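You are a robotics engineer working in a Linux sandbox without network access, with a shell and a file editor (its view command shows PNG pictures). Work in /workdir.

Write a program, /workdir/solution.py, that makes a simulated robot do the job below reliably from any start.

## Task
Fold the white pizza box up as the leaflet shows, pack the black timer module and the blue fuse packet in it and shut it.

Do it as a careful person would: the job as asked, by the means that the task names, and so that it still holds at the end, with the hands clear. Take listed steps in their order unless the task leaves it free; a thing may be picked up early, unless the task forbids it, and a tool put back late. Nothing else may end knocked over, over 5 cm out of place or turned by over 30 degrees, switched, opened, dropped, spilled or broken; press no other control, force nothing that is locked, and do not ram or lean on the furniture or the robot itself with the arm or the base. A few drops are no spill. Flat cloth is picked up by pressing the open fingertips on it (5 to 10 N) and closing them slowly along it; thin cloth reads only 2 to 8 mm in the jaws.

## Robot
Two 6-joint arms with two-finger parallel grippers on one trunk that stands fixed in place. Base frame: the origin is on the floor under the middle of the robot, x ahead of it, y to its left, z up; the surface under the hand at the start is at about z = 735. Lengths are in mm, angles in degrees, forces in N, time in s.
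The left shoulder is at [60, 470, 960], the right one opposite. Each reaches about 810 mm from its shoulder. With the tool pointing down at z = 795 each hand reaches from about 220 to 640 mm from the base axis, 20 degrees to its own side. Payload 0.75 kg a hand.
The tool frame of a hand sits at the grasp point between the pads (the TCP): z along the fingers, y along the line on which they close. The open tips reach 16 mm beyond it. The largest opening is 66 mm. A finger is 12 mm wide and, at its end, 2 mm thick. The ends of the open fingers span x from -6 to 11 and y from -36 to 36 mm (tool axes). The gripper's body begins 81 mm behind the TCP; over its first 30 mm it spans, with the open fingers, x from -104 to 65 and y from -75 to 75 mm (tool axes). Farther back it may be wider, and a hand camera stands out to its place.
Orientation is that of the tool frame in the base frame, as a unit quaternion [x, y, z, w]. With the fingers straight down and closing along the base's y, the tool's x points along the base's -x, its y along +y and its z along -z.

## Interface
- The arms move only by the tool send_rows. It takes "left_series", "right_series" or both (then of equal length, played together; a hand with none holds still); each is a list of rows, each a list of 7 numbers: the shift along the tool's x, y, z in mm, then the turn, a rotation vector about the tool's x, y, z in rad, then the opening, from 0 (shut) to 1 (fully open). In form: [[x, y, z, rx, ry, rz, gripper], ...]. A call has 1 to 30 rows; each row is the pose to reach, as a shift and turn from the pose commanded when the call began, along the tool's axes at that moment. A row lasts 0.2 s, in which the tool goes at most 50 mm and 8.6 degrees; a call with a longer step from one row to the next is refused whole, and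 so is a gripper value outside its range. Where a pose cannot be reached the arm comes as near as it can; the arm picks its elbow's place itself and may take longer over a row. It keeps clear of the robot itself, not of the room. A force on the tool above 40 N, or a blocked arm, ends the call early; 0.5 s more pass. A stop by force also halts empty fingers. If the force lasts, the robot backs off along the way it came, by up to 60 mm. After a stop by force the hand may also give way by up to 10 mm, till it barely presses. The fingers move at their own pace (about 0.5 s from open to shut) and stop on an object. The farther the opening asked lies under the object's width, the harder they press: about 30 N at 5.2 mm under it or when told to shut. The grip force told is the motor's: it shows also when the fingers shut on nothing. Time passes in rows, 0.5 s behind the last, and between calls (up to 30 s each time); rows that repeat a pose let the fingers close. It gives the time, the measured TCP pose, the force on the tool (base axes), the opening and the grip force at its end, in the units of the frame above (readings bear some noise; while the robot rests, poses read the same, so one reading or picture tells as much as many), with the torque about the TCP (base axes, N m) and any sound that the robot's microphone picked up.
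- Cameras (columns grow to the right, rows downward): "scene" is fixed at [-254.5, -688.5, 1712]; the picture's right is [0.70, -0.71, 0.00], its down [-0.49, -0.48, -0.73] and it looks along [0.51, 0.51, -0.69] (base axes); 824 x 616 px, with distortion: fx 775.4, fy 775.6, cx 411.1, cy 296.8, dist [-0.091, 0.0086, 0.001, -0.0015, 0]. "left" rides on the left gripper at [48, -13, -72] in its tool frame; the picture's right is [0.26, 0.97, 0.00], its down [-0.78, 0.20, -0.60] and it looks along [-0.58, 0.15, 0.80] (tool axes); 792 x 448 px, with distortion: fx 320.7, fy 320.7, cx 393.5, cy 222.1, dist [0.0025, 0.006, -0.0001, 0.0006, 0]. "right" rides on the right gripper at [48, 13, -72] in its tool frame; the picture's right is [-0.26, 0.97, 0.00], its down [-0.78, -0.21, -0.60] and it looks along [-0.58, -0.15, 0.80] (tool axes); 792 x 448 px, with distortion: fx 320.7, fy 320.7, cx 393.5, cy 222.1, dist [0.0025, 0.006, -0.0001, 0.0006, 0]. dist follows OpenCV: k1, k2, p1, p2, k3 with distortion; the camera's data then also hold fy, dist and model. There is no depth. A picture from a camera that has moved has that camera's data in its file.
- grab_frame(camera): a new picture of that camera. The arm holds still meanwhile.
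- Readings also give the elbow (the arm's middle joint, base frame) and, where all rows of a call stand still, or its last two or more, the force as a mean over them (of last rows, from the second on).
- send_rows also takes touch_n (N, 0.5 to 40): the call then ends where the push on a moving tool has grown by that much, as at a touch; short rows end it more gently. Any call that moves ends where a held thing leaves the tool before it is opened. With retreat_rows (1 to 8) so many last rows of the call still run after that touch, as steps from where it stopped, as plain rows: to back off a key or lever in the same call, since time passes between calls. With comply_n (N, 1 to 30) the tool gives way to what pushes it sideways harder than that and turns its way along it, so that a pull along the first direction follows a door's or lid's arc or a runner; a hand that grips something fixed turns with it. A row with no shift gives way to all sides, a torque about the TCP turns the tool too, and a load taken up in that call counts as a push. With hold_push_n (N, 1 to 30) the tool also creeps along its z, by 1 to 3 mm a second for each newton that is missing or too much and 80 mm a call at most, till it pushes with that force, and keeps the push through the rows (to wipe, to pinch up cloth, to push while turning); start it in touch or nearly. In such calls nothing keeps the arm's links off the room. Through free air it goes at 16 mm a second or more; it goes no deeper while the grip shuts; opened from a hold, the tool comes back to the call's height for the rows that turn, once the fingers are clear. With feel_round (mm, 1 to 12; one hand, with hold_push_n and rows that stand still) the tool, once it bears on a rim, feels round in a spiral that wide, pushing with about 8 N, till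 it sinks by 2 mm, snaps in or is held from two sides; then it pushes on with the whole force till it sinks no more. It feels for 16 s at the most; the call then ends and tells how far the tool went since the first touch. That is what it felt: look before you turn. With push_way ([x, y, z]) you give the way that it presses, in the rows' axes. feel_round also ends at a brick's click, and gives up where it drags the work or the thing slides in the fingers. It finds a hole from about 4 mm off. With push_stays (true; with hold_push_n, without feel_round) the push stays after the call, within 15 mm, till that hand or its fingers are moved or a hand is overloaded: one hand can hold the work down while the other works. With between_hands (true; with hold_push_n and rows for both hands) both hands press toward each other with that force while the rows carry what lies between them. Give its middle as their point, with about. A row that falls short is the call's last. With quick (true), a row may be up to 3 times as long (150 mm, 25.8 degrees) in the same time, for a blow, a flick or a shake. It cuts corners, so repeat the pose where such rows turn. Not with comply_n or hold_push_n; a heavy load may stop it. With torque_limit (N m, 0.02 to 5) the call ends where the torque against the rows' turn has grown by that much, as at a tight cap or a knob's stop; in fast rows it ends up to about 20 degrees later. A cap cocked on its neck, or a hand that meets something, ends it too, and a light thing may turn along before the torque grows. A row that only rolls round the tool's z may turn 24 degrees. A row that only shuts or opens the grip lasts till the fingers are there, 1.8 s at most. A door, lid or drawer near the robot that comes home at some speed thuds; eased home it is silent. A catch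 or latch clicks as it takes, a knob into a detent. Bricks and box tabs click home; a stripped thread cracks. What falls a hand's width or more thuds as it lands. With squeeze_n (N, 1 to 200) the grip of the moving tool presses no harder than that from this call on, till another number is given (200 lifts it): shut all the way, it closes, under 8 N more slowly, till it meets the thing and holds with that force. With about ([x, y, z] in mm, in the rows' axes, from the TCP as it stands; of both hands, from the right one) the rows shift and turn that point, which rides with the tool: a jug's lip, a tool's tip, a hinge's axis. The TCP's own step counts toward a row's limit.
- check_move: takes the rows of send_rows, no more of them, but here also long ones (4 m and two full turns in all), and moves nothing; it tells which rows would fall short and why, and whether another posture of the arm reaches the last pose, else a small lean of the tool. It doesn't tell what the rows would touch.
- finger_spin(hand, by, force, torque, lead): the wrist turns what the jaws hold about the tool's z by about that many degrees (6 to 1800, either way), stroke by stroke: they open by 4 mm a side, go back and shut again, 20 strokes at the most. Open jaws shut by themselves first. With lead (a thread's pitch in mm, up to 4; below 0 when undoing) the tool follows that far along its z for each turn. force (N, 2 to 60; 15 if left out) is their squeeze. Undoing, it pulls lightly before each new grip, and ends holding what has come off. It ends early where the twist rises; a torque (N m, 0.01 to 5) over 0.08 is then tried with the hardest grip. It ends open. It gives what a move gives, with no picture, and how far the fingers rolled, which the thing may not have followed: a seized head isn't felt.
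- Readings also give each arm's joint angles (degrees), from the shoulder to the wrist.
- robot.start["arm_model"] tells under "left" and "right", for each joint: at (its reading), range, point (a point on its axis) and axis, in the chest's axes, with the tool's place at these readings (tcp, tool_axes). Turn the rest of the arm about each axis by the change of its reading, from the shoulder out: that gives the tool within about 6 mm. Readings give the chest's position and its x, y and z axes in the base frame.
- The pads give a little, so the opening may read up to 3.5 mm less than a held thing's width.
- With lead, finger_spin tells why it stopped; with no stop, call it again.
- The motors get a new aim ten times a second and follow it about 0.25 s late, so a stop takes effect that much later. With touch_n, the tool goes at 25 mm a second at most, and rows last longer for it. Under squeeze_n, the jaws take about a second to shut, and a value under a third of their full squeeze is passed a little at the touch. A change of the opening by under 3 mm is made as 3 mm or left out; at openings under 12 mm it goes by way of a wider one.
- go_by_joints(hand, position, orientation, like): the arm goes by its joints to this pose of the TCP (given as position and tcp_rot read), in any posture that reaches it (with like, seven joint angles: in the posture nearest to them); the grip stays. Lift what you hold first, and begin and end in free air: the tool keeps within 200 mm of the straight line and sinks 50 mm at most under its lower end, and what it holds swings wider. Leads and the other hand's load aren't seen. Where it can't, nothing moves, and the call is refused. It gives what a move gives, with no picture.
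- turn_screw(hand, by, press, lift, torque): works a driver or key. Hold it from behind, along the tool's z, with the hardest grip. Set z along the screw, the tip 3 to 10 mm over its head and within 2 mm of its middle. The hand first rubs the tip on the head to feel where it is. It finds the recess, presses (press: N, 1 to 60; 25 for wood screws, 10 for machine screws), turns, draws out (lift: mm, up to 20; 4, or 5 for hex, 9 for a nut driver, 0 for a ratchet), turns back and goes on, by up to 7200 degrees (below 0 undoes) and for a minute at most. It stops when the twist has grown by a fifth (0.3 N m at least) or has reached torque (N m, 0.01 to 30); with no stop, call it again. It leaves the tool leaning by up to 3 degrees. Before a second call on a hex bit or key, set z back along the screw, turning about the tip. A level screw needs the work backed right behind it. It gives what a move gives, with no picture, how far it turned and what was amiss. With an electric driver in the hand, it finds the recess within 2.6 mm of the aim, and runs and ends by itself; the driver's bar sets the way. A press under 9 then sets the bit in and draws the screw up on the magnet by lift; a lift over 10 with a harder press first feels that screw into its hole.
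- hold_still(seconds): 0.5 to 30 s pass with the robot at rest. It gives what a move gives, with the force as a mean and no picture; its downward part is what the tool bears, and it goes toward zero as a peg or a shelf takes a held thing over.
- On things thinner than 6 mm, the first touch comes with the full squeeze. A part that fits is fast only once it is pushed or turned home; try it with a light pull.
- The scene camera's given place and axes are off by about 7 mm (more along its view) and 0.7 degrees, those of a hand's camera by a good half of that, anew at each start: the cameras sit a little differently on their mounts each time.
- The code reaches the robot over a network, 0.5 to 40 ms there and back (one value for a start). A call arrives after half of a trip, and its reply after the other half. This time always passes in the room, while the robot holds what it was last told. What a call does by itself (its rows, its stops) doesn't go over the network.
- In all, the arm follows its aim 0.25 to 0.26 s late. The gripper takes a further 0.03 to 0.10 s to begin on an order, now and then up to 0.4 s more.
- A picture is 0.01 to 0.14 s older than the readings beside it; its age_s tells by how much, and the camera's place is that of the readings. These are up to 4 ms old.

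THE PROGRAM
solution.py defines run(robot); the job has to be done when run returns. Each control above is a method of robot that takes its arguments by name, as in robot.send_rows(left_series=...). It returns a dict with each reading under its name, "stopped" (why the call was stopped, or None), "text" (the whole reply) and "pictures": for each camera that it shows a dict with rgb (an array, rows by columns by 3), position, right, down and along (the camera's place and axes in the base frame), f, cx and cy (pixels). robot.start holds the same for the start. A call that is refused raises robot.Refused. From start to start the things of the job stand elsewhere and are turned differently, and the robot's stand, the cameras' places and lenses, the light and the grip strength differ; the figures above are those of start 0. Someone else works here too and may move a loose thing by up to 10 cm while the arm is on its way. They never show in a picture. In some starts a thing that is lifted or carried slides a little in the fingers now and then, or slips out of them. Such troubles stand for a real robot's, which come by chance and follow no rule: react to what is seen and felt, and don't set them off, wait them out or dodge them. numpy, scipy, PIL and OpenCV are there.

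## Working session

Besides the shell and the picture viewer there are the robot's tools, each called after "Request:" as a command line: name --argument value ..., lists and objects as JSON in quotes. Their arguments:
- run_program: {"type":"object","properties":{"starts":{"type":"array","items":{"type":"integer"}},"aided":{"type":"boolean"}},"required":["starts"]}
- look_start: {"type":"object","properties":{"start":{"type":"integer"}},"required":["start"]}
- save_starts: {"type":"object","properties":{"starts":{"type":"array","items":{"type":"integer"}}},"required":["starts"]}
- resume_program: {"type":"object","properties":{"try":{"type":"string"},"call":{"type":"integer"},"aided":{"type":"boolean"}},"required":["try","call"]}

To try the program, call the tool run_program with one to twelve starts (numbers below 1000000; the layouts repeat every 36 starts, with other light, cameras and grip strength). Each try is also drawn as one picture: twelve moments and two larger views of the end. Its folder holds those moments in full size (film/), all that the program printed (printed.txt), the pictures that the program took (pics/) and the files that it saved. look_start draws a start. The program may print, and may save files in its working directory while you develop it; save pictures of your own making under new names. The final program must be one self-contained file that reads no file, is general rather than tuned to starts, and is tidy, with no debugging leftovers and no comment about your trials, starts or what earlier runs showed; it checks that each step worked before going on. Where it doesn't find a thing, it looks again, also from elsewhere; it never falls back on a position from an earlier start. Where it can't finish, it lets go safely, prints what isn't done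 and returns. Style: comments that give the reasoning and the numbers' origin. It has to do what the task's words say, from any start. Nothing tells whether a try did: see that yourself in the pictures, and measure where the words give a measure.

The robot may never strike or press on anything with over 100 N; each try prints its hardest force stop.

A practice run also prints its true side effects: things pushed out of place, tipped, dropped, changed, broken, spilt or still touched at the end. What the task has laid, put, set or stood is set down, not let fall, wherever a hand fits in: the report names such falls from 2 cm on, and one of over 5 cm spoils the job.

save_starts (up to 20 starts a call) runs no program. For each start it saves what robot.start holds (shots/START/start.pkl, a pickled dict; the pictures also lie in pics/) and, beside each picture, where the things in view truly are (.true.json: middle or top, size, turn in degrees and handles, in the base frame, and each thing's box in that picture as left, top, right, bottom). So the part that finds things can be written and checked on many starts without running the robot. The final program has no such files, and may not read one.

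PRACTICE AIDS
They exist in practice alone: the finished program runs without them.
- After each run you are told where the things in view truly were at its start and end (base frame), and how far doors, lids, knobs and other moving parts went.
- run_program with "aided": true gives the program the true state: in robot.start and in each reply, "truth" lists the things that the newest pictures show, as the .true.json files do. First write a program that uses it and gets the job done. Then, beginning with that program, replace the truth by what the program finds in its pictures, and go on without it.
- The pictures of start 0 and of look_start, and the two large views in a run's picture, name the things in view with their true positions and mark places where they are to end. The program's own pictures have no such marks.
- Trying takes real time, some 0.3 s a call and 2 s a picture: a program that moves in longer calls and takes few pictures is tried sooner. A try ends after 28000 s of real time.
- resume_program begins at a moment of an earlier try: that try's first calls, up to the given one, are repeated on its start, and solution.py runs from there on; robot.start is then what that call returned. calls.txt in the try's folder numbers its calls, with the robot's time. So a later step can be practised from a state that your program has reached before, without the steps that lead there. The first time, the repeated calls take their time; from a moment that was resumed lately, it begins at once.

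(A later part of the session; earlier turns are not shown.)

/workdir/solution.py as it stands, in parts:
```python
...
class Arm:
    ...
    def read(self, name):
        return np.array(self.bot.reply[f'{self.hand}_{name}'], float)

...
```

```bash
cd /workdir && ls src && cp -r src src_070 && cat src/[a-y]_*.py > solution.py && python3 tmp/lint.py solution.py; wc solution.py; cp solution.py final_070.py; python3 -c "import ast;ast.parse(open('solution.py').read())"; diff final_058.py solution.py | head -400
```

```text
a_math.py
b_arm.py
c_box.py
d_vision.py
e_room.py
f_plan.py
g_steps.py
j_job.py
z_debug.py
unused local elbow forearm_balls 168
unused local wrist forearm_balls 168
unused local b gaps 173
unused local p0 rows 282
unused local R0 rows 282
unused local p play 436
unused local R play 436
unused local width play 436
unused local i panel_points 519
unused local place lookouts 1102
unused local axes lookouts 1102
unused local part genexpr 1249
unused local last gaps_to 1257
unused local u __init__ 1516
unused local v __init__ 1516
unused local s __init__ 1516
unused local flat work 1527
unused local square reach 1831
unused globals {'_', 'run', 'j'}
stored never read set()
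read never defined {'extend', 'append'}
longest line 139
  2223  14986 114006 solution.py
88c88
< SIGN = {'left': -1, 'right': 1}
---
> SIGN, OTHER = {'left': -1, 'right': 1}, {'left': 'right', 'right': 'left'}
167a168,172
> def forearm_balls(hand, q):
>     elbow, wrist = chain(hand, q)[3][2:4]
>     return np.array([[*(wrist + (elbow - wrist) * t), 36] for t in (.15, .3, .45)])
> 
> 
228,232c233
<         out = []
<         for pose in poses:
<             elbow, wrist = chain(self.hand, self.joints_for(pose))[3][2:4]
<             out.append(np.vstack([pose.balls(), [[*(wrist + (elbow - wrist) * t), 36] for t in (.15, .3, .45)]]))
<         return np.array(out)
---
>         return np.array([np.vstack([pose.balls(), forearm_balls(self.hand, self.joints_for(pose))]) for pose in poses])
551a553,557
>     def raised(self):
>         """Swung upright and let go, the back wall springs back to about 45 degrees."""
>         return self.total('back', 'lid') >= 33
> 
>     @property
1286c1292
<                 own, own_side = strokes.rate(room, 'left' if hand == 'right' else 'right', places)
---
>                 own, own_side = strokes.rate(room, OTHER[hand], places)
1299a1306,1311
>     def forearm_room(self, place, hand, way, pick):
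>         """Room between the working hand at the end of its stroke and the other arm's forearm."""
>         work, hold = (Box(place).placed(poses[-1]) for poses in (self.work.poses[way], self.helps[0].poses[pick]))
>         forearm = forearm_balls(OTHER[hand], solve(OTHER[hand], hold.p, hold.R)[0])
>         return gaps(work.balls()[None], forearm[None]).min()
> 
1301,1302c1313,1319
<         """Score, working hand, its way and the helping ways at one place."""
<         (score,), ((hand, way, *picks),) = self.rate(room, np.array([place], float))
---
>         """Score, working hand, its way and the helping ways at one place. The rating knows only the hands,
>         so pairs of ways are struck out till the forearm has the 20 mm that the robot's own check may ask for."""
>         for _ in range(30):
>             (score,), ((hand, way, *picks),) = self.rate(room, np.array([place], float))
>             if not picks or self.forearm_room(place, self.hands[hand], way, picks[0]) > 20:
>                 break
>             self.gaps[0][way, picks[0]] = -99
1369,1370c1386,1387
<     for done, step in zip(coming, coming[1:]):
<         box = box.but(done.result)
---
>     box = box.but(coming[0].result)
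>     for step in coming[1:]:
1372c1389
<             score = step.team(box).scores(room, PLACES[alive])
---
>             score, box = step.team(box).scores(room, PLACES[alive]), box.but(step.result)
1555c1572
<         return box.angle[self.name] >= self.least
---
>         return box.angle[self.name] >= self.least or box.raised
1633c1650
<         return box.angle[self.name] >= (12 if self.name == 'front' else 9)    # two fingers go under the front wall
---
>         return box.angle[self.name] >= (12 if self.name == 'front' else 9) or box.raised    # two fingers go under the front wall
1756c1773
<         return box.total('back', 'lid') >= 33
---
>         return box.raised
1773c1790,1791
<         self.engage(self.at(self.box.angle['back']).slack(V * 22 + Z * 55))
---
>         # The flap overhangs the fingertip's place by 17 mm, and by 26 mm if it lies flat.
>         self.engage(self.at(self.box.angle['back']).slack(V * 35 + Z * 55))
1775,1776c1793,1794
<         self.line_up(self.at(start).slack(V * 16))
<         Path(self.arm).to(self.at(start), 3).through(map(self.at, steps(start, self.top, 4))).play()
---
>         self.line_up(self.at(start).slack(V * 30))
>         Path(self.arm).to(self.at(start), 5).through(map(self.at, steps(start, self.top, 4))).play()
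1907c1925,1926
<     push, name, result = 10., 'lid', SHUT
---
>     name, result = 'lid', SHUT
>     push = 6.    # from about 10 N on, the fingertip digs into the front wall's thin top and sticks
1921c1940
<         point, R = bent.on('lid', 0, 104.7 + np.interp(a, [80, 140, 146, 149], [100, 104, 54, 43.5]), -1)
---
>         point, R = bent.on('lid', 0, 104.7 + np.interp(a, [80, 140, 146], [100, 104, 43.5]), -1)
1924,1925c1943,1944
<         # The second finger comes down 5 mm behind the corner, and only then closes in on the wall.
<         width, tilt = np.interp(a, [149, 150], [60, 54]), np.interp(a, [100, 135, 146, 149, 165, 181], [30, 22, 22, 40, 33, 31])
---
>         # Friction may keep the hand 10 mm short, so the second finger comes down well behind the corner and then closes in.
>         width, tilt = np.interp(a, [149, 150], [OPEN, 54]), np.interp(a, [100, 135, 146, 149, 165, 181], [30, 22, 22, 40, 33, 31])
1985c2004
<             Path(arm).through(map(self.at, (*steps(start, 140, 4), *steps(140, 146, 1), *steps(146, 150, .7)))).play()
---
>             Path(arm).through(map(self.at, (*steps(start, 140, 4), *steps(140, 149, .7), *steps(149, 150, .35)))).play()
2089a2109,2113
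>     # The flap is left springy, at about 55 degrees: its push on the front wall is what keeps the lid shut.
>     flap = [Tip('flap', (0, 238)), Fold('flap', [(0, 140), (0, 125), (-40, 130), (40, 130)], 97, 40, 54.)]
>     wings = [*(Tip('wing' + tag, (106 * s[tag], 175), 0) for tag in (near, far)),
>              *(Fold('wing' + tag, [(-u * s[tag], v) for u, v in ((20, 140), (10, 160), (-10, 130), (45, 135))], 161, 88, 97.)
>                for tag in (far, near))]
2096,2100c2120,2121
<         # The flap is left springy, at about 55 degrees: its push on the front wall is what keeps the lid shut.
<         [Tip('flap', (0, 238)), Fold('flap', [(0, 140), (0, 125), (-40, 130), (40, 130)], 97, 42, 54.)],
<         [*(Tip('wing' + tag, (106 * s[tag], 175), 0) for tag in (near, far)),
<          *(Fold('wing' + tag, [(-u * s[tag], v) for u, v in ((20, 140), (10, 160), (-10, 130), (45, 135))], 161, 88, 97.)
<            for tag in (far, near))],
---
>         flap,
>         wings,
2102c2123
<         [Roll(), Ear('back', near), Ear('back', far), Raise()],
---
>         [Roll(), Ear('back', near), Ear('back', far), *flap, *wings, Raise()],
```

Request:
run_program --starts '[217,220,223,226,229,232,235,238,241,244,247,250]'

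```text
start 217: the program ran to its end; ended at 1203 s after 545 calls; force stops 0; side effects: none; picture: runs/070_start217/film.png
truly, at the start (base frame, mm): white pizza box middle [453.0, 61.0, 736.0], turned -22.0 degrees; black timer module middle [431.0, -232.0, 752.0], turned -93.0 degrees; white pizza box inside top [453.0, 62.0, 738.0], turned -22.0 degrees; blue fuse packet middle [351.0, -227.0, 752.0], turned -93.0 degrees; white pizza box left side middle [347.0, 102.0, 736.0], turned to 0.0 degrees (shut 90.0, open 0.0); yellow towel middle [609.0, -437.0, 759.0], its own corners [[627.0, -353.0, 738.0], [683.0, -443.0, 740.0], [641.0, -587.0, 748.0], [632.0, -372.0, 775.0]], 24% lying open; white pizza box left front ear middle [316.0, 23.0, 736.0], turned to -0.0 degrees (shut 90.0, open 0.0); small goods board middle [386.0, -229.0, 739.0], turned -93.0 degrees; white pizza box left back ear middle [378.0, 179.0, 736.0], turned to 0.0 degrees (shut 90.0, open 0.0); white pizza box front wall middle [422.0, -17.0, 736.0], turned to -0.0 degrees (shut 90.0, open 0.0); white pizza box back wall middle [483.0, 138.0, 736.0], turned to -0.0 degrees (shut 90.0, open 0.0); white pizza box wall top middle [413.0, -40.0, 736.0], turned to -0.0 degrees (shut 90.0, open 0.0); white pizza box inner wall middle [404.0, -63.0, 736.0], turned to 0.0 degrees (shut 90.0, open 0.0); white pizza box left lid wing middle [417.0, 251.0, 736.0], turned to 0.0 degrees (shut 90.0, open 0.0); white pizza box lid middle [512.0, 211.0, 736.0], turned to -0.0 degrees (shut 90.0, open 0.0); white pizza box right side middle [558.0, 19.0, 736.0], turned to 0.0 degrees (shut 90.0, open 0.0)
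truly, at the end (base frame, mm): white pizza box middle [358.0, -42.0, 736.0], turned -1.0 degrees; white pizza box inside top [358.0, -40.0, 738.0], turned -1.0 degrees; white pizza box wall top middle [358.0, -100.0, 780.0], turned to 81.5 degrees (shut 90.0, open 0.0); white pizza box inner wall middle [358.0, -96.0, 759.0], turned to 97.5 degrees (shut 90.0, open 0.0); white pizza box front wall middle [358.0, -103.0, 758.0], turned to 89.4 degrees (shut 90.0, open 0.0); white pizza box lid middle [358.0, -35.0, 776.0], turned to 95.9 degrees (shut 90.0, open 0.0); white pizza box lid flap middle [358.0, -92.0, 756.0], turned to 83.6 degrees (shut 90.0, open 0.0); white pizza box left lid wing middle [274.0, -35.0, 760.0], turned to 99.5 degrees (shut 90.0, open 0.0); white pizza box left side middle [267.0, -41.0, 758.0], turned to 89.7 degrees (shut 90.0, open 0.0); white pizza box left back ear middle [292.0, 17.0, 758.0], turned to 89.9 degrees (shut 90.0, open 0.0); small goods board middle [386.0, -229.0, 739.0], turned -93.0 degrees; white pizza box back wall middle [359.0, 21.0, 758.0], turned to 87.4 degrees (shut 90.0, open 0.0); white pizza box right lid wing middle [445.0, -37.0, 760.0], turned to 92.3 degrees (shut 90.0, open 0.0); white pizza box right side middle [450.0, -42.0, 758.0], turned to 89.7 degrees (shut 90.0, open 0.0)
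truly, parts that move: white pizza box left side turns from 90 (shut) to 0 (open) degrees: 0 at the start, 0 to 142.8 on the way, 89.7 at the end; white pizza box left front ear turns from 90 (shut) to 0 (open) degrees: -0 at the start, -19.2 to 146.7 on the way, 89.5 at the end; white pizza box left back ear turns from 90 (shut) to 0 (open) degrees: 0 at the start, -19.1 to 152.4 on the way, 89.9 at the end; white pizza box front wall turns from 90 (shut) to 0 (open) degrees: -0 at the start, -0.1 to 91.8 on the way, 89.4 at the end; white pizza box back wall turns from 90 (shut) to 0 (open) degrees: -0 at the start, -2.5 to 90.6 on the way, 87.4 at the end; white pizza box wall top turns from 90 (shut) to 0 (open) degrees: -0 at the start, -0 to 81.6 on the way, 81.5 at the end; white pizza box inner wall turns from 90 (shut) to 0 (open) degrees: 0 at the start, 0 to 119.9 on the way, 97.5 at the end; white pizza box left lid wing turns from 90 (shut) to 0 (open) degrees: 0 at the start, 0 to 168.6 on the way, 99.5 at the end
Next: lift side-
Next: lift side+
Next: fold side-
Next: fold side+
Next: ear front ear+
Next: ear front ear-
Next: ear back ear-
Next: ear back ear+
Next: tip front
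Next: roll front
Next: tip flap
Next: fold flap
Next: tip wing-
Next: tip wing+
Next: fold wing+
Next: fold wing-
Next: raise back
Next: pack timer module
Next: pack fuse packet
Next: shut lid
The box is folded, packed and shut.

start 220: the program ran to its end; ended at 1167 s after 527 calls; force stops 0; side effects: none; picture: runs/070_start220/film.png
truly, at the start (base frame, mm): white pizza box middle [447.0, 57.0, 736.0], turned 179.0 degrees; black timer module middle [353.0, -288.0, 752.0], turned 92.0 degrees; white pizza box inside top [447.0, 55.0, 738.0], turned 179.0 degrees; blue fuse packet middle [433.0, -285.0, 752.0], turned 92.0 degrees; small goods board middle [398.0, -286.0, 739.0], turned 92.0 degrees; white pizza box lid flap middle [444.0, -178.0, 736.0], turned to 0.0 degrees (shut 90.0, open 0.0); white pizza box right lid wing middle [342.0, -105.0, 736.0], turned to 0.0 degrees (shut 90.0, open 0.0); white pizza box lid middle [445.0, -105.0, 736.0], turned to -0.0 degrees (shut 90.0, open 0.0); white pizza box right side middle [334.0, 58.0, 736.0], turned to 0.0 degrees (shut 90.0, open 0.0); white pizza box right front ear middle [336.0, 144.0, 736.0], turned to -0.0 degrees (shut 90.0, open 0.0); white pizza box right back ear middle [333.0, -24.0, 736.0], turned to 0.0 degrees (shut 90.0, open 0.0); white pizza box left lid wing middle [547.0, -109.0, 736.0], turned to 0.0 degrees (shut 90.0, open 0.0); white pizza box front wall middle [449.0, 140.0, 736.0], turned to -0.0 degrees (shut 90.0, open 0.0); white pizza box back wall middle [446.0, -27.0, 736.0], turned to -0.0 degrees (shut 90.0, open 0.0); white pizza box wall top middle [449.0, 165.0, 736.0], turned to -0.0 degrees (shut 90.0, open 0.0); yellow towel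 middle [609.0, -437.0, 759.0], its own corners [[627.0, -353.0, 738.0], [683.0, -443.0, 740.0], [641.0, -587.0, 748.0], [632.0, -372.0, 775.0]], 24% lying open
truly, at the end (base frame, mm): white pizza box middle [333.0, -82.0, 736.0], turned 9.0 degrees; white pizza box inside top [332.0, -80.0, 738.0], turned 9.0 degrees; white pizza box left lid wing middle [248.0, -91.0, 760.0], turned to 96.4 degrees (shut 90.0, open 0.0); white pizza box left side middle [242.0, -97.0, 758.0], turned to 89.8 degrees (shut 90.0, open 0.0); white pizza box wall top middle [342.0, -140.0, 780.0], turned to 81.9 degrees (shut 90.0, open 0.0); white pizza box lid middle [331.0, -75.0, 776.0], turned to 96.0 degrees (shut 90.0, open 0.0); white pizza box left back ear middle [257.0, -35.0, 758.0], turned to 89.4 degrees (shut 90.0, open 0.0); white pizza box inner wall middle [342.0, -136.0, 759.0], turned to 97.1 degrees (shut 90.0, open 0.0); white pizza box front wall middle [343.0, -143.0, 758.0], turned to 89.4 degrees (shut 90.0, open 0.0); white pizza box lid flap middle [341.0, -132.0, 756.0], turned to 83.6 degrees (shut 90.0, open 0.0); white pizza box back wall middle [322.0, -20.0, 758.0], turned to 87.3 degrees (shut 90.0, open 0.0); white pizza box right side middle [423.0, -67.0, 758.0], turned to 89.8 degrees (shut 90.0, open 0.0); small goods board middle [398.0, -286.0, 739.0], turned 92.0 degrees
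truly, parts that move: white pizza box lid flap turns from 90 (shut) to 0 (open) degrees: 0 at the start, 0 to 108.1 on the way, 83.6 at the end; white pizza box right lid wing turns from 90 (shut) to 0 (open) degrees: 0 at the start, 0 to 162.6 on the way, 96.1 at the end; white pizza box lid turns from 90 (shut) to 0 (open) degrees: -0 at the start, -0.2 to 96 on the way, 96 at the end; white pizza box right side turns from 90 (shut) to 0 (open) degrees: 0 at the start, 0 to 139.5 on the way, 89.8 at the end; white pizza box right front ear turns from 90 (shut) to 0 (open) degrees: -0 at the start, -11.5 to 146.2 on the way, 89.5 at the end; white pizza box right back ear turns from 90 (shut) to 0 (open) degrees: 0 at the start, -11.5 to 153.3 on the way, 89.6 at the end; white pizza box left lid wing turns from 90 (shut) to 0 (open) degrees: 0 at the start, 0 to 163 on the way, 96.4 at the end; white pizza box front wall turns from 90 (shut) to 0 (open) degrees: -0 at the start, -0.5 to 91.5 on the way, 89.4 at the end
Next: lift side+
Next: lift side-
Next: fold side+
Next: fold side-
Next: ear front ear-
Next: ear front ear+
Next: ear back ear+
Next: ear back ear-
Next: tip front
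Next: roll front
Next: tip flap
Next: fold flap
Next: tip wing+
Next: tip wing-
Next: fold wing-
Next: fold wing+
Next: raise back
Next: pack timer module
Next: pack fuse packet
Next: shut lid
The box is folded, packed and shut.

start 223: the program ran to its end; ended at 1338 s after 578 calls; force stops 0; side effects: none; picture: runs/070_start223/film.png
truly, at the start (base frame, mm): white pizza box middle [406.0, 50.0, 736.0], turned 15.0 degrees; black timer module middle [494.0, -220.0, 752.0], turned -84.0 degrees; white pizza box inside top [405.0, 52.0, 738.0], turned 15.0 degrees; blue fuse packet middle [414.0, -229.0, 752.0], turned -84.0 degrees; white pizza box back wall middle [384.0, 131.0, 736.0], turned to -0.0 degrees (shut 90.0, open 0.0); white pizza box left back ear middle [275.0, 101.0, 736.0], turned to 0.0 degrees (shut 90.0, open 0.0); white pizza box left side middle [296.0, 21.0, 736.0], turned to 0.0 degrees (shut 90.0, open 0.0); white pizza box lid middle [365.0, 206.0, 736.0], turned to -0.0 degrees (shut 90.0, open 0.0); white pizza box left lid wing middle [265.0, 182.0, 736.0], turned to 0.0 degrees (shut 90.0, open 0.0); white pizza box front wall middle [427.0, -30.0, 736.0], turned to -0.0 degrees (shut 90.0, open 0.0); white pizza box left front ear middle [318.0, -61.0, 736.0], turned to -0.0 degrees (shut 90.0, open 0.0); small goods board middle [449.0, -225.0, 739.0], turned -84.0 degrees; white pizza box right back ear middle [494.0, 159.0, 736.0], turned to 0.0 degrees (shut 90.0, open 0.0); white pizza box wall top middle [433.0, -55.0, 736.0], turned to -0.0 degrees (shut 90.0, open 0.0); white pizza box right side middle [515.0, 79.0, 736.0], turned to 0.0 degrees (shut 90.0, open 0.0); white pizza box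 lid flap middle [346.0, 277.0, 736.0], turned to 0.0 degrees (shut 90.0, open 0.0)
truly, at the end (base frame, mm): white pizza box inside top [388.0, -37.0, 738.0], turned 19.0 degrees; white pizza box wall top middle [407.0, -94.0, 780.0], turned to 80.5 degrees (shut 90.0, open 0.0); white pizza box lid middle [386.0, -32.0, 777.0], turned to 95.4 degrees (shut 90.0, open 0.0); white pizza box inner wall middle [406.0, -90.0, 759.0], turned to 98.4 degrees (shut 90.0, open 0.0); white pizza box front wall middle [408.0, -97.0, 758.0], turned to 89.4 degrees (shut 90.0, open 0.0); white pizza box lid flap middle [404.0, -86.0, 757.0], turned to 84.2 degrees (shut 90.0, open 0.0); white pizza box left lid wing middle [304.0, -61.0, 761.0], turned to 91.0 degrees (shut 90.0, open 0.0); white pizza box left side middle [302.0, -68.0, 758.0], turned to 90.6 degrees (shut 90.0, open 0.0); white pizza box back wall middle [368.0, 21.0, 758.0], turned to 87.2 degrees (shut 90.0, open 0.0); small goods board middle [449.0, -225.0, 739.0], turned -84.0 degrees; white pizza box right lid wing middle [467.0, -6.0, 761.0], turned to 97.3 degrees (shut 90.0, open 0.0); white pizza box right side middle [475.0, -9.0, 758.0], turned to 90.2 degrees (shut 90.0, open 0.0); yellow towel middle [609.0, -437.0, 759.0], its own corners [[627.0, -353.0, 738.0], [683.0, -443.0, 740.0], [641.0, -587.0, 748.0], [632.0, -372.0, 775.0]], 24% lying open
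truly, parts that move: white pizza box back wall turns from 90 (shut) to 0 (open) degrees: -0 at the start, -2 to 90.6 on the way, 87.2 at the end; white pizza box left back ear turns from 90 (shut) to 0 (open) degrees: 0 at the start, -13.1 to 151.6 on the way, 89.4 at the end; white pizza box left side turns from 90 (shut) to 0 (open) degrees: 0 at the start, 0 to 140.6 on the way, 90.6 at the end; white pizza box lid turns from 90 (shut) to 0 (open) degrees: -0 at the start, -0.3 to 95.4 on the way, 95.4 at the end; white pizza box left lid wing turns from 90 (shut) to 0 (open) degrees: 0 at the start, 0 to 155.4 on the way, 91 at the end; white pizza box front wall turns from 90 (shut) to 0 (open) degrees: -0 at the start, -0.6 to 91.9 on the way, 89.4 at the end; white pizza box left front ear turns from 90 (shut) to 0 (open) degrees: -0 at the start, -13.1 to 145.7 on the way, 89.6 at the end; white pizza box right back ear turns from 90 (shut) to 0 (open) degrees: 0 at the start, -9.7 to 149.3 on the way, 89.4 at the end
Next: lift side-
Next: lift side-
Next: lift side+
Next: fold side-
Next: fold side+
Next: ear front ear+
Next: ear front ear-
Next: ear back ear-
Next: ear back ear+
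Next: tip front
Next: roll front
Next: tip flap
Next: fold flap
Next: tip wing-
Next: tip wing+
Next: fold wing+
Next: fold wing-
Next: raise back
Next: pack timer module
Next: pack fuse packet
Next: shut lid
The box is folded, packed and shut.

start 226: the program ran to its end; ended at 58 s after 27 calls; force stops 0; side effects: none; picture: runs/070_start226/film.png
truly, at the start (base frame, mm): white pizza box middle [377.0, 115.0, 736.0], turned -13.0 degrees; black timer module middle [384.0, -226.0, 752.0], turned -32.0 degrees; white pizza box inside top [377.0, 116.0, 738.0], turned -13.0 degrees; blue fuse packet middle [342.0, -294.0, 752.0], turned -32.0 degrees; white pizza box front wall middle [358.0, 33.0, 736.0], turned to -0.0 degrees (shut 90.0, open 0.0); white pizza box wall top middle [352.0, 9.0, 736.0], turned to -0.0 degrees (shut 90.0, open 0.0); white pizza box left side middle [267.0, 140.0, 736.0], turned to 0.0 degrees (shut 90.0, open 0.0); white pizza box inner wall middle [347.0, -15.0, 736.0], turned to 0.0 degrees (shut 90.0, open 0.0); white pizza box left front ear middle [248.0, 57.0, 736.0], turned to -0.0 degrees (shut 90.0, open 0.0); white pizza box back wall middle [396.0, 196.0, 736.0], turned to -0.0 degrees (shut 90.0, open 0.0); white pizza box right side middle [487.0, 89.0, 736.0], turned to 0.0 degrees (shut 90.0, open 0.0); white pizza box left back ear middle [285.0, 220.0, 736.0], turned to 0.0 degrees (shut 90.0, open 0.0); white pizza box right front ear middle [468.0, 6.0, 736.0], turned to -0.0 degrees (shut 90.0, open 0.0); white pizza box right back ear middle [505.0, 170.0, 736.0], turned to 0.0 degrees (shut 90.0, open 0.0); small goods board middle [360.0, -264.0, 739.0], turned -32.0 degrees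; white pizza box lid middle [413.0, 272.0, 736.0], turned to -0.0 degrees (shut 90.0, open 0.0)
truly, at the end (base frame, mm): white pizza box middle [377.0, 115.0, 736.0], turned -13.0 degrees; black timer module middle [384.0, -226.0, 752.0], turned -32.0 degrees; blue fuse packet middle [342.0, -294.0, 752.0], turned -32.0 degrees; small goods board middle [360.0, -264.0, 739.0], turned -32.0 degrees; white pizza box lid flap middle [430.0, 343.0, 736.0], turned to 0.0 degrees (shut 90.0, open 0.0); white pizza box lid middle [413.0, 272.0, 736.0], turned to -0.0 degrees (shut 90.0, open 0.0); white pizza box back wall middle [396.0, 196.0, 736.0], turned to -0.0 degrees (shut 90.0, open 0.0); yellow towel middle [559.0, -387.0, 759.0], its own corners [[577.0, -303.0, 738.0], [633.0, -393.0, 740.0], [591.0, -537.0, 748.0], [582.0, -322.0, 775.0]], 24% lying open; white pizza box left side middle [267.0, 140.0, 736.0], turned to 0.0 degrees (shut 90.0, open 0.0); white pizza box right lid wing middle [514.0, 251.0, 736.0], turned to 0.0 degrees (shut 90.0, open 0.0); white pizza box right back ear middle [505.0, 170.0, 736.0], turned to 0.0 degrees (shut 90.0, open 0.0); blue t-shirt middle [576.0, 567.0, 781.0], its own corners (two of the hem, then the upper outer ends) [[619.0, 665.0, 737.0], [600.0, 633.0, 736.0], [536.0, 664.0, 766.0], [550.0, 663.0, 739.0]], the middle of its top edge [555.0, 508.0, 814.0], 12% lying open; white pizza box left front ear middle [248.0, 57.0, 736.0], turned to -0.0 degrees (shut 90.0, open 0.0); white pizza box right side middle [487.0, 89.0, 736.0], turned to 0.0 degrees (shut 90.0, open 0.0); white pizza box front wall middle [358.0, 33.0, 736.0], turned to -0.0 degrees (shut 90.0, open 0.0); white pizza box inner wall middle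 [347.0, -15.0, 736.0], turned to 0.0 degrees (shut 90.0, open 0.0)
truly, parts that move: white pizza box front wall turns from 90 (shut) to 0 (open) degrees: -0 at the start, -0 to -0 on the way, -0 at the end; white pizza box wall top turns from 90 (shut) to 0 (open) degrees: -0 at the start, -0 to -0 on the way, -0 at the end; white pizza box left side turns from 90 (shut) to 0 (open) degrees: 0 at the start, 0 to 0 on the way, 0 at the end; white pizza box inner wall turns from 90 (shut) to 0 (open) degrees: 0 at the start, 0 to 0 on the way, 0 at the end; white pizza box left front ear turns from 90 (shut) to 0 (open) degrees: -0 at the start, -0 to -0 on the way, -0 at the end; white pizza box back wall turns from 90 (shut) to 0 (open) degrees: -0 at the start, -0 to -0 on the way, -0 at the end; white pizza box right side turns from 90 (shut) to 0 (open) degrees: 0 at the start, 0 to 0 on the way, 0 at the end; white pizza box left back ear turns from 90 (shut) to 0 (open) degrees: 0 at the start, 0 to 0 on the way, 0 at the end
Stopped, since operands could not be broadcast together with shapes (0,) (6,) . Not done: lift side-, lift side+, fold side-, fold side+, ear front ear+, ear front ear-, ear back ear-, ear back ear+, tip front, roll front, tip flap, fold flap, tip wing-, tip wing+, fold wing+, fold wing-, raise back, pack timer module, pack fuse packet, shut lid.

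start 229: the program ran to its end; ended at 1281 s after 579 calls; force stops 0; side effects: none; picture: runs/070_start229/film.png
truly, at the start (base frame, mm): white pizza box middle [461.0, 6.0, 736.0], turned 14.0 degrees; black timer module middle [300.0, -239.0, 752.0], turned 64.0 degrees; white pizza box inside top [461.0, 8.0, 738.0], turned 14.0 degrees; blue fuse packet middle [372.0, -274.0, 752.0], turned 64.0 degrees; small goods board middle [340.0, -259.0, 739.0], turned 64.0 degrees; white pizza box left front ear middle [373.0, -104.0, 736.0], turned to -0.0 degrees (shut 90.0, open 0.0); white pizza box left back ear middle [331.0, 58.0, 736.0], turned to 0.0 degrees (shut 90.0, open 0.0); white pizza box inner wall middle [494.0, -122.0, 736.0], turned to 0.0 degrees (shut 90.0, open 0.0); white pizza box left lid wing middle [321.0, 140.0, 736.0], turned to 0.0 degrees (shut 90.0, open 0.0); white pizza box left side middle [351.0, -22.0, 736.0], turned to 0.0 degrees (shut 90.0, open 0.0); white pizza box back wall middle [441.0, 87.0, 736.0], turned to -0.0 degrees (shut 90.0, open 0.0); white pizza box wall top middle [488.0, -98.0, 736.0], turned to -0.0 degrees (shut 90.0, open 0.0); white pizza box front wall middle [482.0, -74.0, 736.0], turned to -0.0 degrees (shut 90.0, open 0.0); white pizza box lid middle [421.0, 163.0, 736.0], turned to -0.0 degrees (shut 90.0, open 0.0); yellow towel middle [559.0, -387.0, 759.0], its own corners [[577.0, -303.0, 738.0], [633.0, -393.0, 740.0], [591.0, -537.0, 748.0], [582.0, -322.0, 775.0]], 24% lying open; white pizza box lid flap middle [403.0, 234.0, 736.0], turned to 0.0 degrees (shut 90.0, open 0.0)
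truly, at the end (base frame, mm): white pizza box middle [363.0, -62.0, 736.0], turned -1.0 degrees; white pizza box inside top [363.0, -60.0, 738.0], turned -1.0 degrees; white pizza box wall top middle [362.0, -120.0, 780.0], turned to 82.7 degrees (shut 90.0, open 0.0); white pizza box lid middle [363.0, -55.0, 776.0], turned to 95.8 degrees (shut 90.0, open 0.0); white pizza box inner wall middle [362.0, -117.0, 759.0], turned to 96.2 degrees (shut 90.0, open 0.0); white pizza box front wall middle [362.0, -124.0, 758.0], turned to 89.4 degrees (shut 90.0, open 0.0); white pizza box lid flap middle [362.0, -112.0, 756.0], turned to 83.7 degrees (shut 90.0, open 0.0); white pizza box left lid wing middle [277.0, -55.0, 761.0], turned to 93.7 degrees (shut 90.0, open 0.0); white pizza box left side middle [272.0, -60.0, 758.0], turned to 91.4 degrees (shut 90.0, open 0.0); white pizza box left back ear middle [297.0, -2.0, 757.0], turned to 89.4 degrees (shut 90.0, open 0.0); white pizza box back wall middle [364.0, 1.0, 758.0], turned to 87.3 degrees (shut 90.0, open 0.0); small goods board middle [340.0, -259.0, 739.0], turned 64.0 degrees; white pizza box right side middle [455.0, -63.0, 758.0], turned to 89.8 degrees (shut 90.0, open 0.0); yellow towel middle [559.0, -387.0, 759.0], its own corners [[577.0, -303.0, 738.0], [633.0, -393.0, 740.0], [591.0, -537.0, 748.0], [582.0, -322.0, 775.0]], 24% lying open
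truly, parts that move: white pizza box left front ear turns from 90 (shut) to 0 (open) degrees: -0 at the start, -10.7 to 145.6 on the way, 89.6 at the end; white pizza box left back ear turns from 90 (shut) to 0 (open) degrees: 0 at the start, -10.7 to 152 on the way, 89.4 at the end; white pizza box inner wall turns from 90 (shut) to 0 (open) degrees: 0 at the start, 0 to 120.7 on the way, 96.2 at the end; white pizza box left lid wing turns from 90 (shut) to 0 (open) degrees: 0 at the start, 0 to 160.4 on the way, 93.7 at the end; white pizza box left side turns from 90 (shut) to 0 (open) degrees: 0 at the start, 0 to 139.1 on the way, 91.4 at the end; white pizza box back wall turns from 90 (shut) to 0 (open) degrees: -0 at the start, -0.2 to 90.6 on the way, 87.3 at the end; white pizza box wall top turns from 90 (shut) to 0 (open) degrees: -0 at the start, -0.1 to 83 on the way, 82.7 at the end; white pizza box front wall turns from 90 (shut) to 0 (open) degrees: -0 at the start, -0.8 to 91.6 on the way, 89.4 at the end
Next: lift side-
Next: lift side-
Next: lift side+
Next: fold side-
Next: fold side+
Next: ear front ear+
Next: ear front ear-
Next: ear back ear-
Next: ear back ear+
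Next: tip front
Next: roll front
Next: tip flap
Next: fold flap
Next: tip wing-
Next: tip wing+
Next: fold wing+
Next: fold wing-
Next: raise back
Next: pack timer module
Next: pack fuse packet
Next: shut lid
The box is folded, packed and shut.

start 232: the program ran to its end; ended at 1228 s after 548 calls; force stops 0; side effects: none; picture: runs/070_start232/film.png
truly, at the start (base frame, mm): white pizza box middle [471.0, 52.0, 736.0], turned -25.0 degrees; black timer module middle [366.0, -232.0, 752.0], turned 95.0 degrees; white pizza box inside top [472.0, 54.0, 738.0], turned -25.0 degrees; blue fuse packet middle [446.0, -226.0, 752.0], turned 95.0 degrees; white pizza box left side middle [368.0, 99.0, 736.0], turned to 0.0 degrees (shut 90.0, open 0.0); white pizza box left front ear middle [333.0, 22.0, 736.0], turned to -0.0 degrees (shut 90.0, open 0.0); small goods board middle [411.0, -229.0, 739.0], turned 95.0 degrees; white pizza box left back ear middle [403.0, 174.0, 736.0], turned to 0.0 degrees (shut 90.0, open 0.0); white pizza box front wall middle [436.0, -24.0, 736.0], turned to -0.0 degrees (shut 90.0, open 0.0); white pizza box wall top middle [426.0, -46.0, 736.0], turned to -0.0 degrees (shut 90.0, open 0.0); white pizza box inner wall middle [416.0, -68.0, 736.0], turned to 0.0 degrees (shut 90.0, open 0.0); white pizza box back wall middle [506.0, 128.0, 736.0], turned to -0.0 degrees (shut 90.0, open 0.0); yellow towel middle [609.0, -437.0, 759.0], its own corners [[627.0, -353.0, 738.0], [683.0, -443.0, 740.0], [641.0, -587.0, 748.0], [632.0, -372.0, 775.0]], 24% lying open; white pizza box left lid wing middle [446.0, 244.0, 736.0], turned to 0.0 degrees (shut 90.0, open 0.0); white pizza box lid middle [539.0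, 199.0, 736.0], turned to -0.0 degrees (shut 90.0, open 0.0); white pizza box right side middle [574.0, 5.0, 736.0], turned to 0.0 degrees (shut 90.0, open 0.0)
truly, at the end (base frame, mm): white pizza box middle [366.0, -38.0, 736.0], turned 0.0 degrees; white pizza box inside top [366.0, -36.0, 738.0], turned 0.0 degrees; white pizza box wall top middle [366.0, -97.0, 780.0], turned to 81.3 degrees (shut 90.0, open 0.0); white pizza box front wall middle [366.0, -100.0, 758.0], turned to 89.4 degrees (shut 90.0, open 0.0); white pizza box inner wall middle [366.0, -93.0, 759.0], turned to 97.7 degrees (shut 90.0, open 0.0); white pizza box lid flap middle [366.0, -88.0, 756.0], turned to 83.5 degrees (shut 90.0, open 0.0); white pizza box lid middle [366.0, -31.0, 776.0], turned to 96.0 degrees (shut 90.0, open 0.0); white pizza box left lid wing middle [279.0, -33.0, 760.0], turned to 90.5 degrees (shut 90.0, open 0.0); white pizza box left side middle [275.0, -38.0, 758.0], turned to 91.1 degrees (shut 90.0, open 0.0); white pizza box right lid wing middle [452.0, -33.0, 760.0], turned to 95.3 degrees (shut 90.0, open 0.0); white pizza box right side middle [458.0, -38.0, 758.0], turned to 89.7 degrees (shut 90.0, open 0.0); small goods board middle [411.0, -229.0, 739.0], turned 95.0 degrees; white pizza box back wall middle [366.0, 25.0, 758.0], turned to 87.3 degrees (shut 90.0, open 0.0); yellow towel middle [609.0, -437.0, 759.0], its own corners [[627.0, -353.0, 738.0], [683.0, -443.0, 740.0], [641.0, -587.0, 748.0], [632.0, -372.0, 775.0]], 24% lying open
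truly, parts that move: white pizza box left side turns from 90 (shut) to 0 (open) degrees: 0 at the start, 0 to 142.3 on the way, 91.1 at the end; white pizza box left front ear turns from 90 (shut) to 0 (open) degrees: -0 at the start, -17.8 to 145.3 on the way, 89.6 at the end; white pizza box left back ear turns from 90 (shut) to 0 (open) degrees: 0 at the start, -17.8 to 152.8 on the way, 89.5 at the end; white pizza box front wall turns from 90 (shut) to 0 (open) degrees: -0 at the start, -0.1 to 91.8 on the way, 89.4 at the end; white pizza box wall top turns from 90 (shut) to 0 (open) degrees: -0 at the start, -0.1 to 81.4 on the way, 81.3 at the end; white pizza box inner wall turns from 90 (shut) to 0 (open) degrees: 0 at the start, -0.2 to 112.1 on the way, 97.7 at the end; white pizza box back wall turns from 90 (shut) to 0 (open) degrees: -0 at the start, -2.2 to 90.6 on the way, 87.3 at the end; white pizza box left lid wing turns from 90 (shut) to 0 (open) degrees: 0 at the start, 0 to 155.1 on the way, 90.5 at the end
Next: lift side-
Next: lift side+
Next: fold side-
Next: fold side+
Next: ear front ear+
Next: ear front ear-
Next: ear back ear-
Next: ear back ear+
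Next: tip front
Next: roll front
Next: tip flap
Next: fold flap
Next: tip wing-
Next: tip wing+
Next: fold wing+
Next: fold wing-
Next: raise back
Next: pack timer module
That went wrong: the timer module is no longer where it was
Next: pack timer module
That went wrong: something is in the way of the fingers
Next: pack timer module
Next: pack fuse packet
Next: shut lid
The box is folded, packed and shut.

start 235: the program ran to its end; ended at 1275 s after 576 calls; force stops 0; side effects: none; picture: runs/070_start235/film.png
truly, at the start (base frame, mm): white pizza box middle [473.0, 16.0, 736.0], turned -1.0 degrees; black timer module middle [518.0, -222.0, 752.0], turned -96.0 degrees; white pizza box inside top [473.0, 18.0, 738.0], turned -1.0 degrees; blue fuse packet middle [439.0, -213.0, 752.0], turned -96.0 degrees; small goods board middle [473.0, -217.0, 739.0], turned -96.0 degrees; yellow towel middle [609.0, -437.0, 759.0], its own corners [[627.0, -353.0, 738.0], [683.0, -443.0, 740.0], [641.0, -587.0, 748.0], [632.0, -372.0, 775.0]], 24% lying open; white pizza box left back ear middle [361.0, 100.0, 736.0], turned to 0.0 degrees (shut 90.0, open 0.0); white pizza box left side middle [359.0, 18.0, 736.0], turned to 0.0 degrees (shut 90.0, open 0.0); white pizza box inner wall middle [470.0, -117.0, 736.0], turned to 0.0 degrees (shut 90.0, open 0.0); white pizza box left lid wing middle [373.0, 182.0, 736.0], turned to 0.0 degrees (shut 90.0, open 0.0); white pizza box left front ear middle [358.0, -67.0, 736.0], turned to -0.0 degrees (shut 90.0, open 0.0); white pizza box wall top middle [471.0, -92.0, 736.0], turned to -0.0 degrees (shut 90.0, open 0.0); white pizza box back wall middle [474.0, 99.0, 736.0], turned to -0.0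 degrees (shut 90.0, open 0.0); white pizza box front wall middle [471.0, -67.0, 736.0], turned to -0.0 degrees (shut 90.0, open 0.0); white pizza box lid middle [475.0, 177.0, 736.0], turned to -0.0 degrees (shut 90.0, open 0.0); white pizza box right front ear middle [584.0, -71.0, 736.0], turned to -0.0 degrees (shut 90.0, open 0.0)
truly, at the end (base frame, mm): white pizza box inside top [379.0, -39.0, 738.0], turned 18.0 degrees; white pizza box wall top middle [398.0, -96.0, 780.0], turned to 80.4 degrees (shut 90.0, open 0.0); white pizza box inner wall middle [397.0, -92.0, 760.0], turned to 98.5 degrees (shut 90.0, open 0.0); white pizza box lid middle [378.0, -34.0, 776.0], turned to 95.8 degrees (shut 90.0, open 0.0); white pizza box front wall middle [399.0, -99.0, 758.0], turned to 89.4 degrees (shut 90.0, open 0.0); white pizza box lid flap middle [396.0, -88.0, 756.0], turned to 83.7 degrees (shut 90.0, open 0.0); white pizza box left lid wing middle [296.0, -62.0, 760.0], turned to 92.1 degrees (shut 90.0, open 0.0); white pizza box left side middle [293.0, -69.0, 758.0], turned to 91.2 degrees (shut 90.0, open 0.0); white pizza box back wall middle [360.0, 19.0, 758.0], turned to 87.4 degrees (shut 90.0, open 0.0); white pizza box right lid wing middle [459.0, -9.0, 761.0], turned to 96.2 degrees (shut 90.0, open 0.0); white pizza box right side middle [467.0, -12.0, 758.0], turned to 89.8 degrees (shut 90.0, open 0.0); small goods board middle [473.0, -217.0, 739.0], turned -96.0 degrees; yellow towel middle [609.0, -437.0, 759.0], its own corners [[627.0, -353.0, 738.0], [683.0, -443.0, 740.0], [641.0, -587.0, 748.0], [632.0, -372.0, 775.0]], 24% lying open
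truly, parts that move: white pizza box left back ear turns from 90 (shut) to 0 (open) degrees: 0 at the start, -19.8 to 153.1 on the way, 90.1 at the end; white pizza box left side turns from 90 (shut) to 0 (open) degrees: 0 at the start, 0 to 143 on the way, 91.2 at the end; white pizza box inner wall turns from 90 (shut) to 0 (open) degrees: 0 at the start, 0 to 120.9 on the way, 98.5 at the end; white pizza box left lid wing turns from 90 (shut) to 0 (open) degrees: 0 at the start, 0 to 156.8 on the way, 92.1 at the end; white pizza box left front ear turns from 90 (shut) to 0 (open) degrees: -0 at the start, -19.8 to 146.1 on the way, 89.6 at the end; white pizza box wall top turns from 90 (shut) to 0 (open) degrees: -0 at the start, -0.1 to 80.6 on the way, 80.4 at the end; white pizza box back wall turns from 90 (shut) to 0 (open) degrees: -0 at the start, -3 to 90.6 on the way, 87.4 at the end; white pizza box front wall turns from 90 (shut) to 0 (open) degrees: -0 at the start, -0 to 91.9 on the way, 89.4 at the end
Next: lift side-
Next: lift side+
Next: fold side-
Next: fold side+
Next: ear front ear+
Next: ear front ear-
Next: ear back ear-
Next: ear back ear+
Next: tip front
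Next: roll front
Next: tip flap
Next: fold flap
Next: tip wing-
Next: tip wing+
Next: fold wing+
Next: fold wing-
Next: raise back
Next: pack timer module
Next: pack fuse packet
Next: shut lid
The box is folded, packed and shut.

start 238: the program ran to its end; ended at 1513 s after 686 calls; force stops 0; side effects: none; picture: runs/070_start238/film.png
truly, at the start (base frame, mm): white pizza box middle [461.0, 88.0, 736.0], turned -13.0 degrees; black timer module middle [484.0, -227.0, 752.0], turned -48.0 degrees; white pizza box inside top [462.0, 90.0, 738.0], turned -13.0 degrees; blue fuse packet middle [425.0, -281.0, 752.0], turned -48.0 degrees; small goods board middle [451.0, -257.0, 739.0], turned -48.0 degrees; white pizza box left front ear middle [332.0, 30.0, 736.0], turned to -0.0 degrees (shut 90.0, open 0.0); white pizza box left side middle [351.0, 114.0, 736.0], turned to 0.0 degrees (shut 90.0, open 0.0); white pizza box inner wall middle [432.0, -41.0, 736.0], turned to 0.0 degrees (shut 90.0, open 0.0); white pizza box left back ear middle [370.0, 194.0, 736.0], turned to 0.0 degrees (shut 90.0, open 0.0); white pizza box front wall middle [443.0, 7.0, 736.0], turned to -0.0 degrees (shut 90.0, open 0.0); white pizza box wall top middle [437.0, -17.0, 736.0], turned to -0.0 degrees (shut 90.0, open 0.0); white pizza box back wall middle [480.0, 169.0, 736.0], turned to -0.0 degrees (shut 90.0, open 0.0); white pizza box left lid wing middle [398.0, 271.0, 736.0], turned to 0.0 degrees (shut 90.0, open 0.0); white pizza box right front ear middle [552.0, -20.0, 736.0], turned to -0.0 degrees (shut 90.0, open 0.0); white pizza box lid middle [498.0, 245.0, 736.0], turned to -0.0 degrees (shut 90.0, open 0.0); yellow towel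 middle [659.0, -387.0, 759.0], its own corners [[677.0, -303.0, 738.0], [733.0, -393.0, 740.0], [691.0, -537.0, 748.0], [682.0, -322.0, 775.0]], 24% lying open
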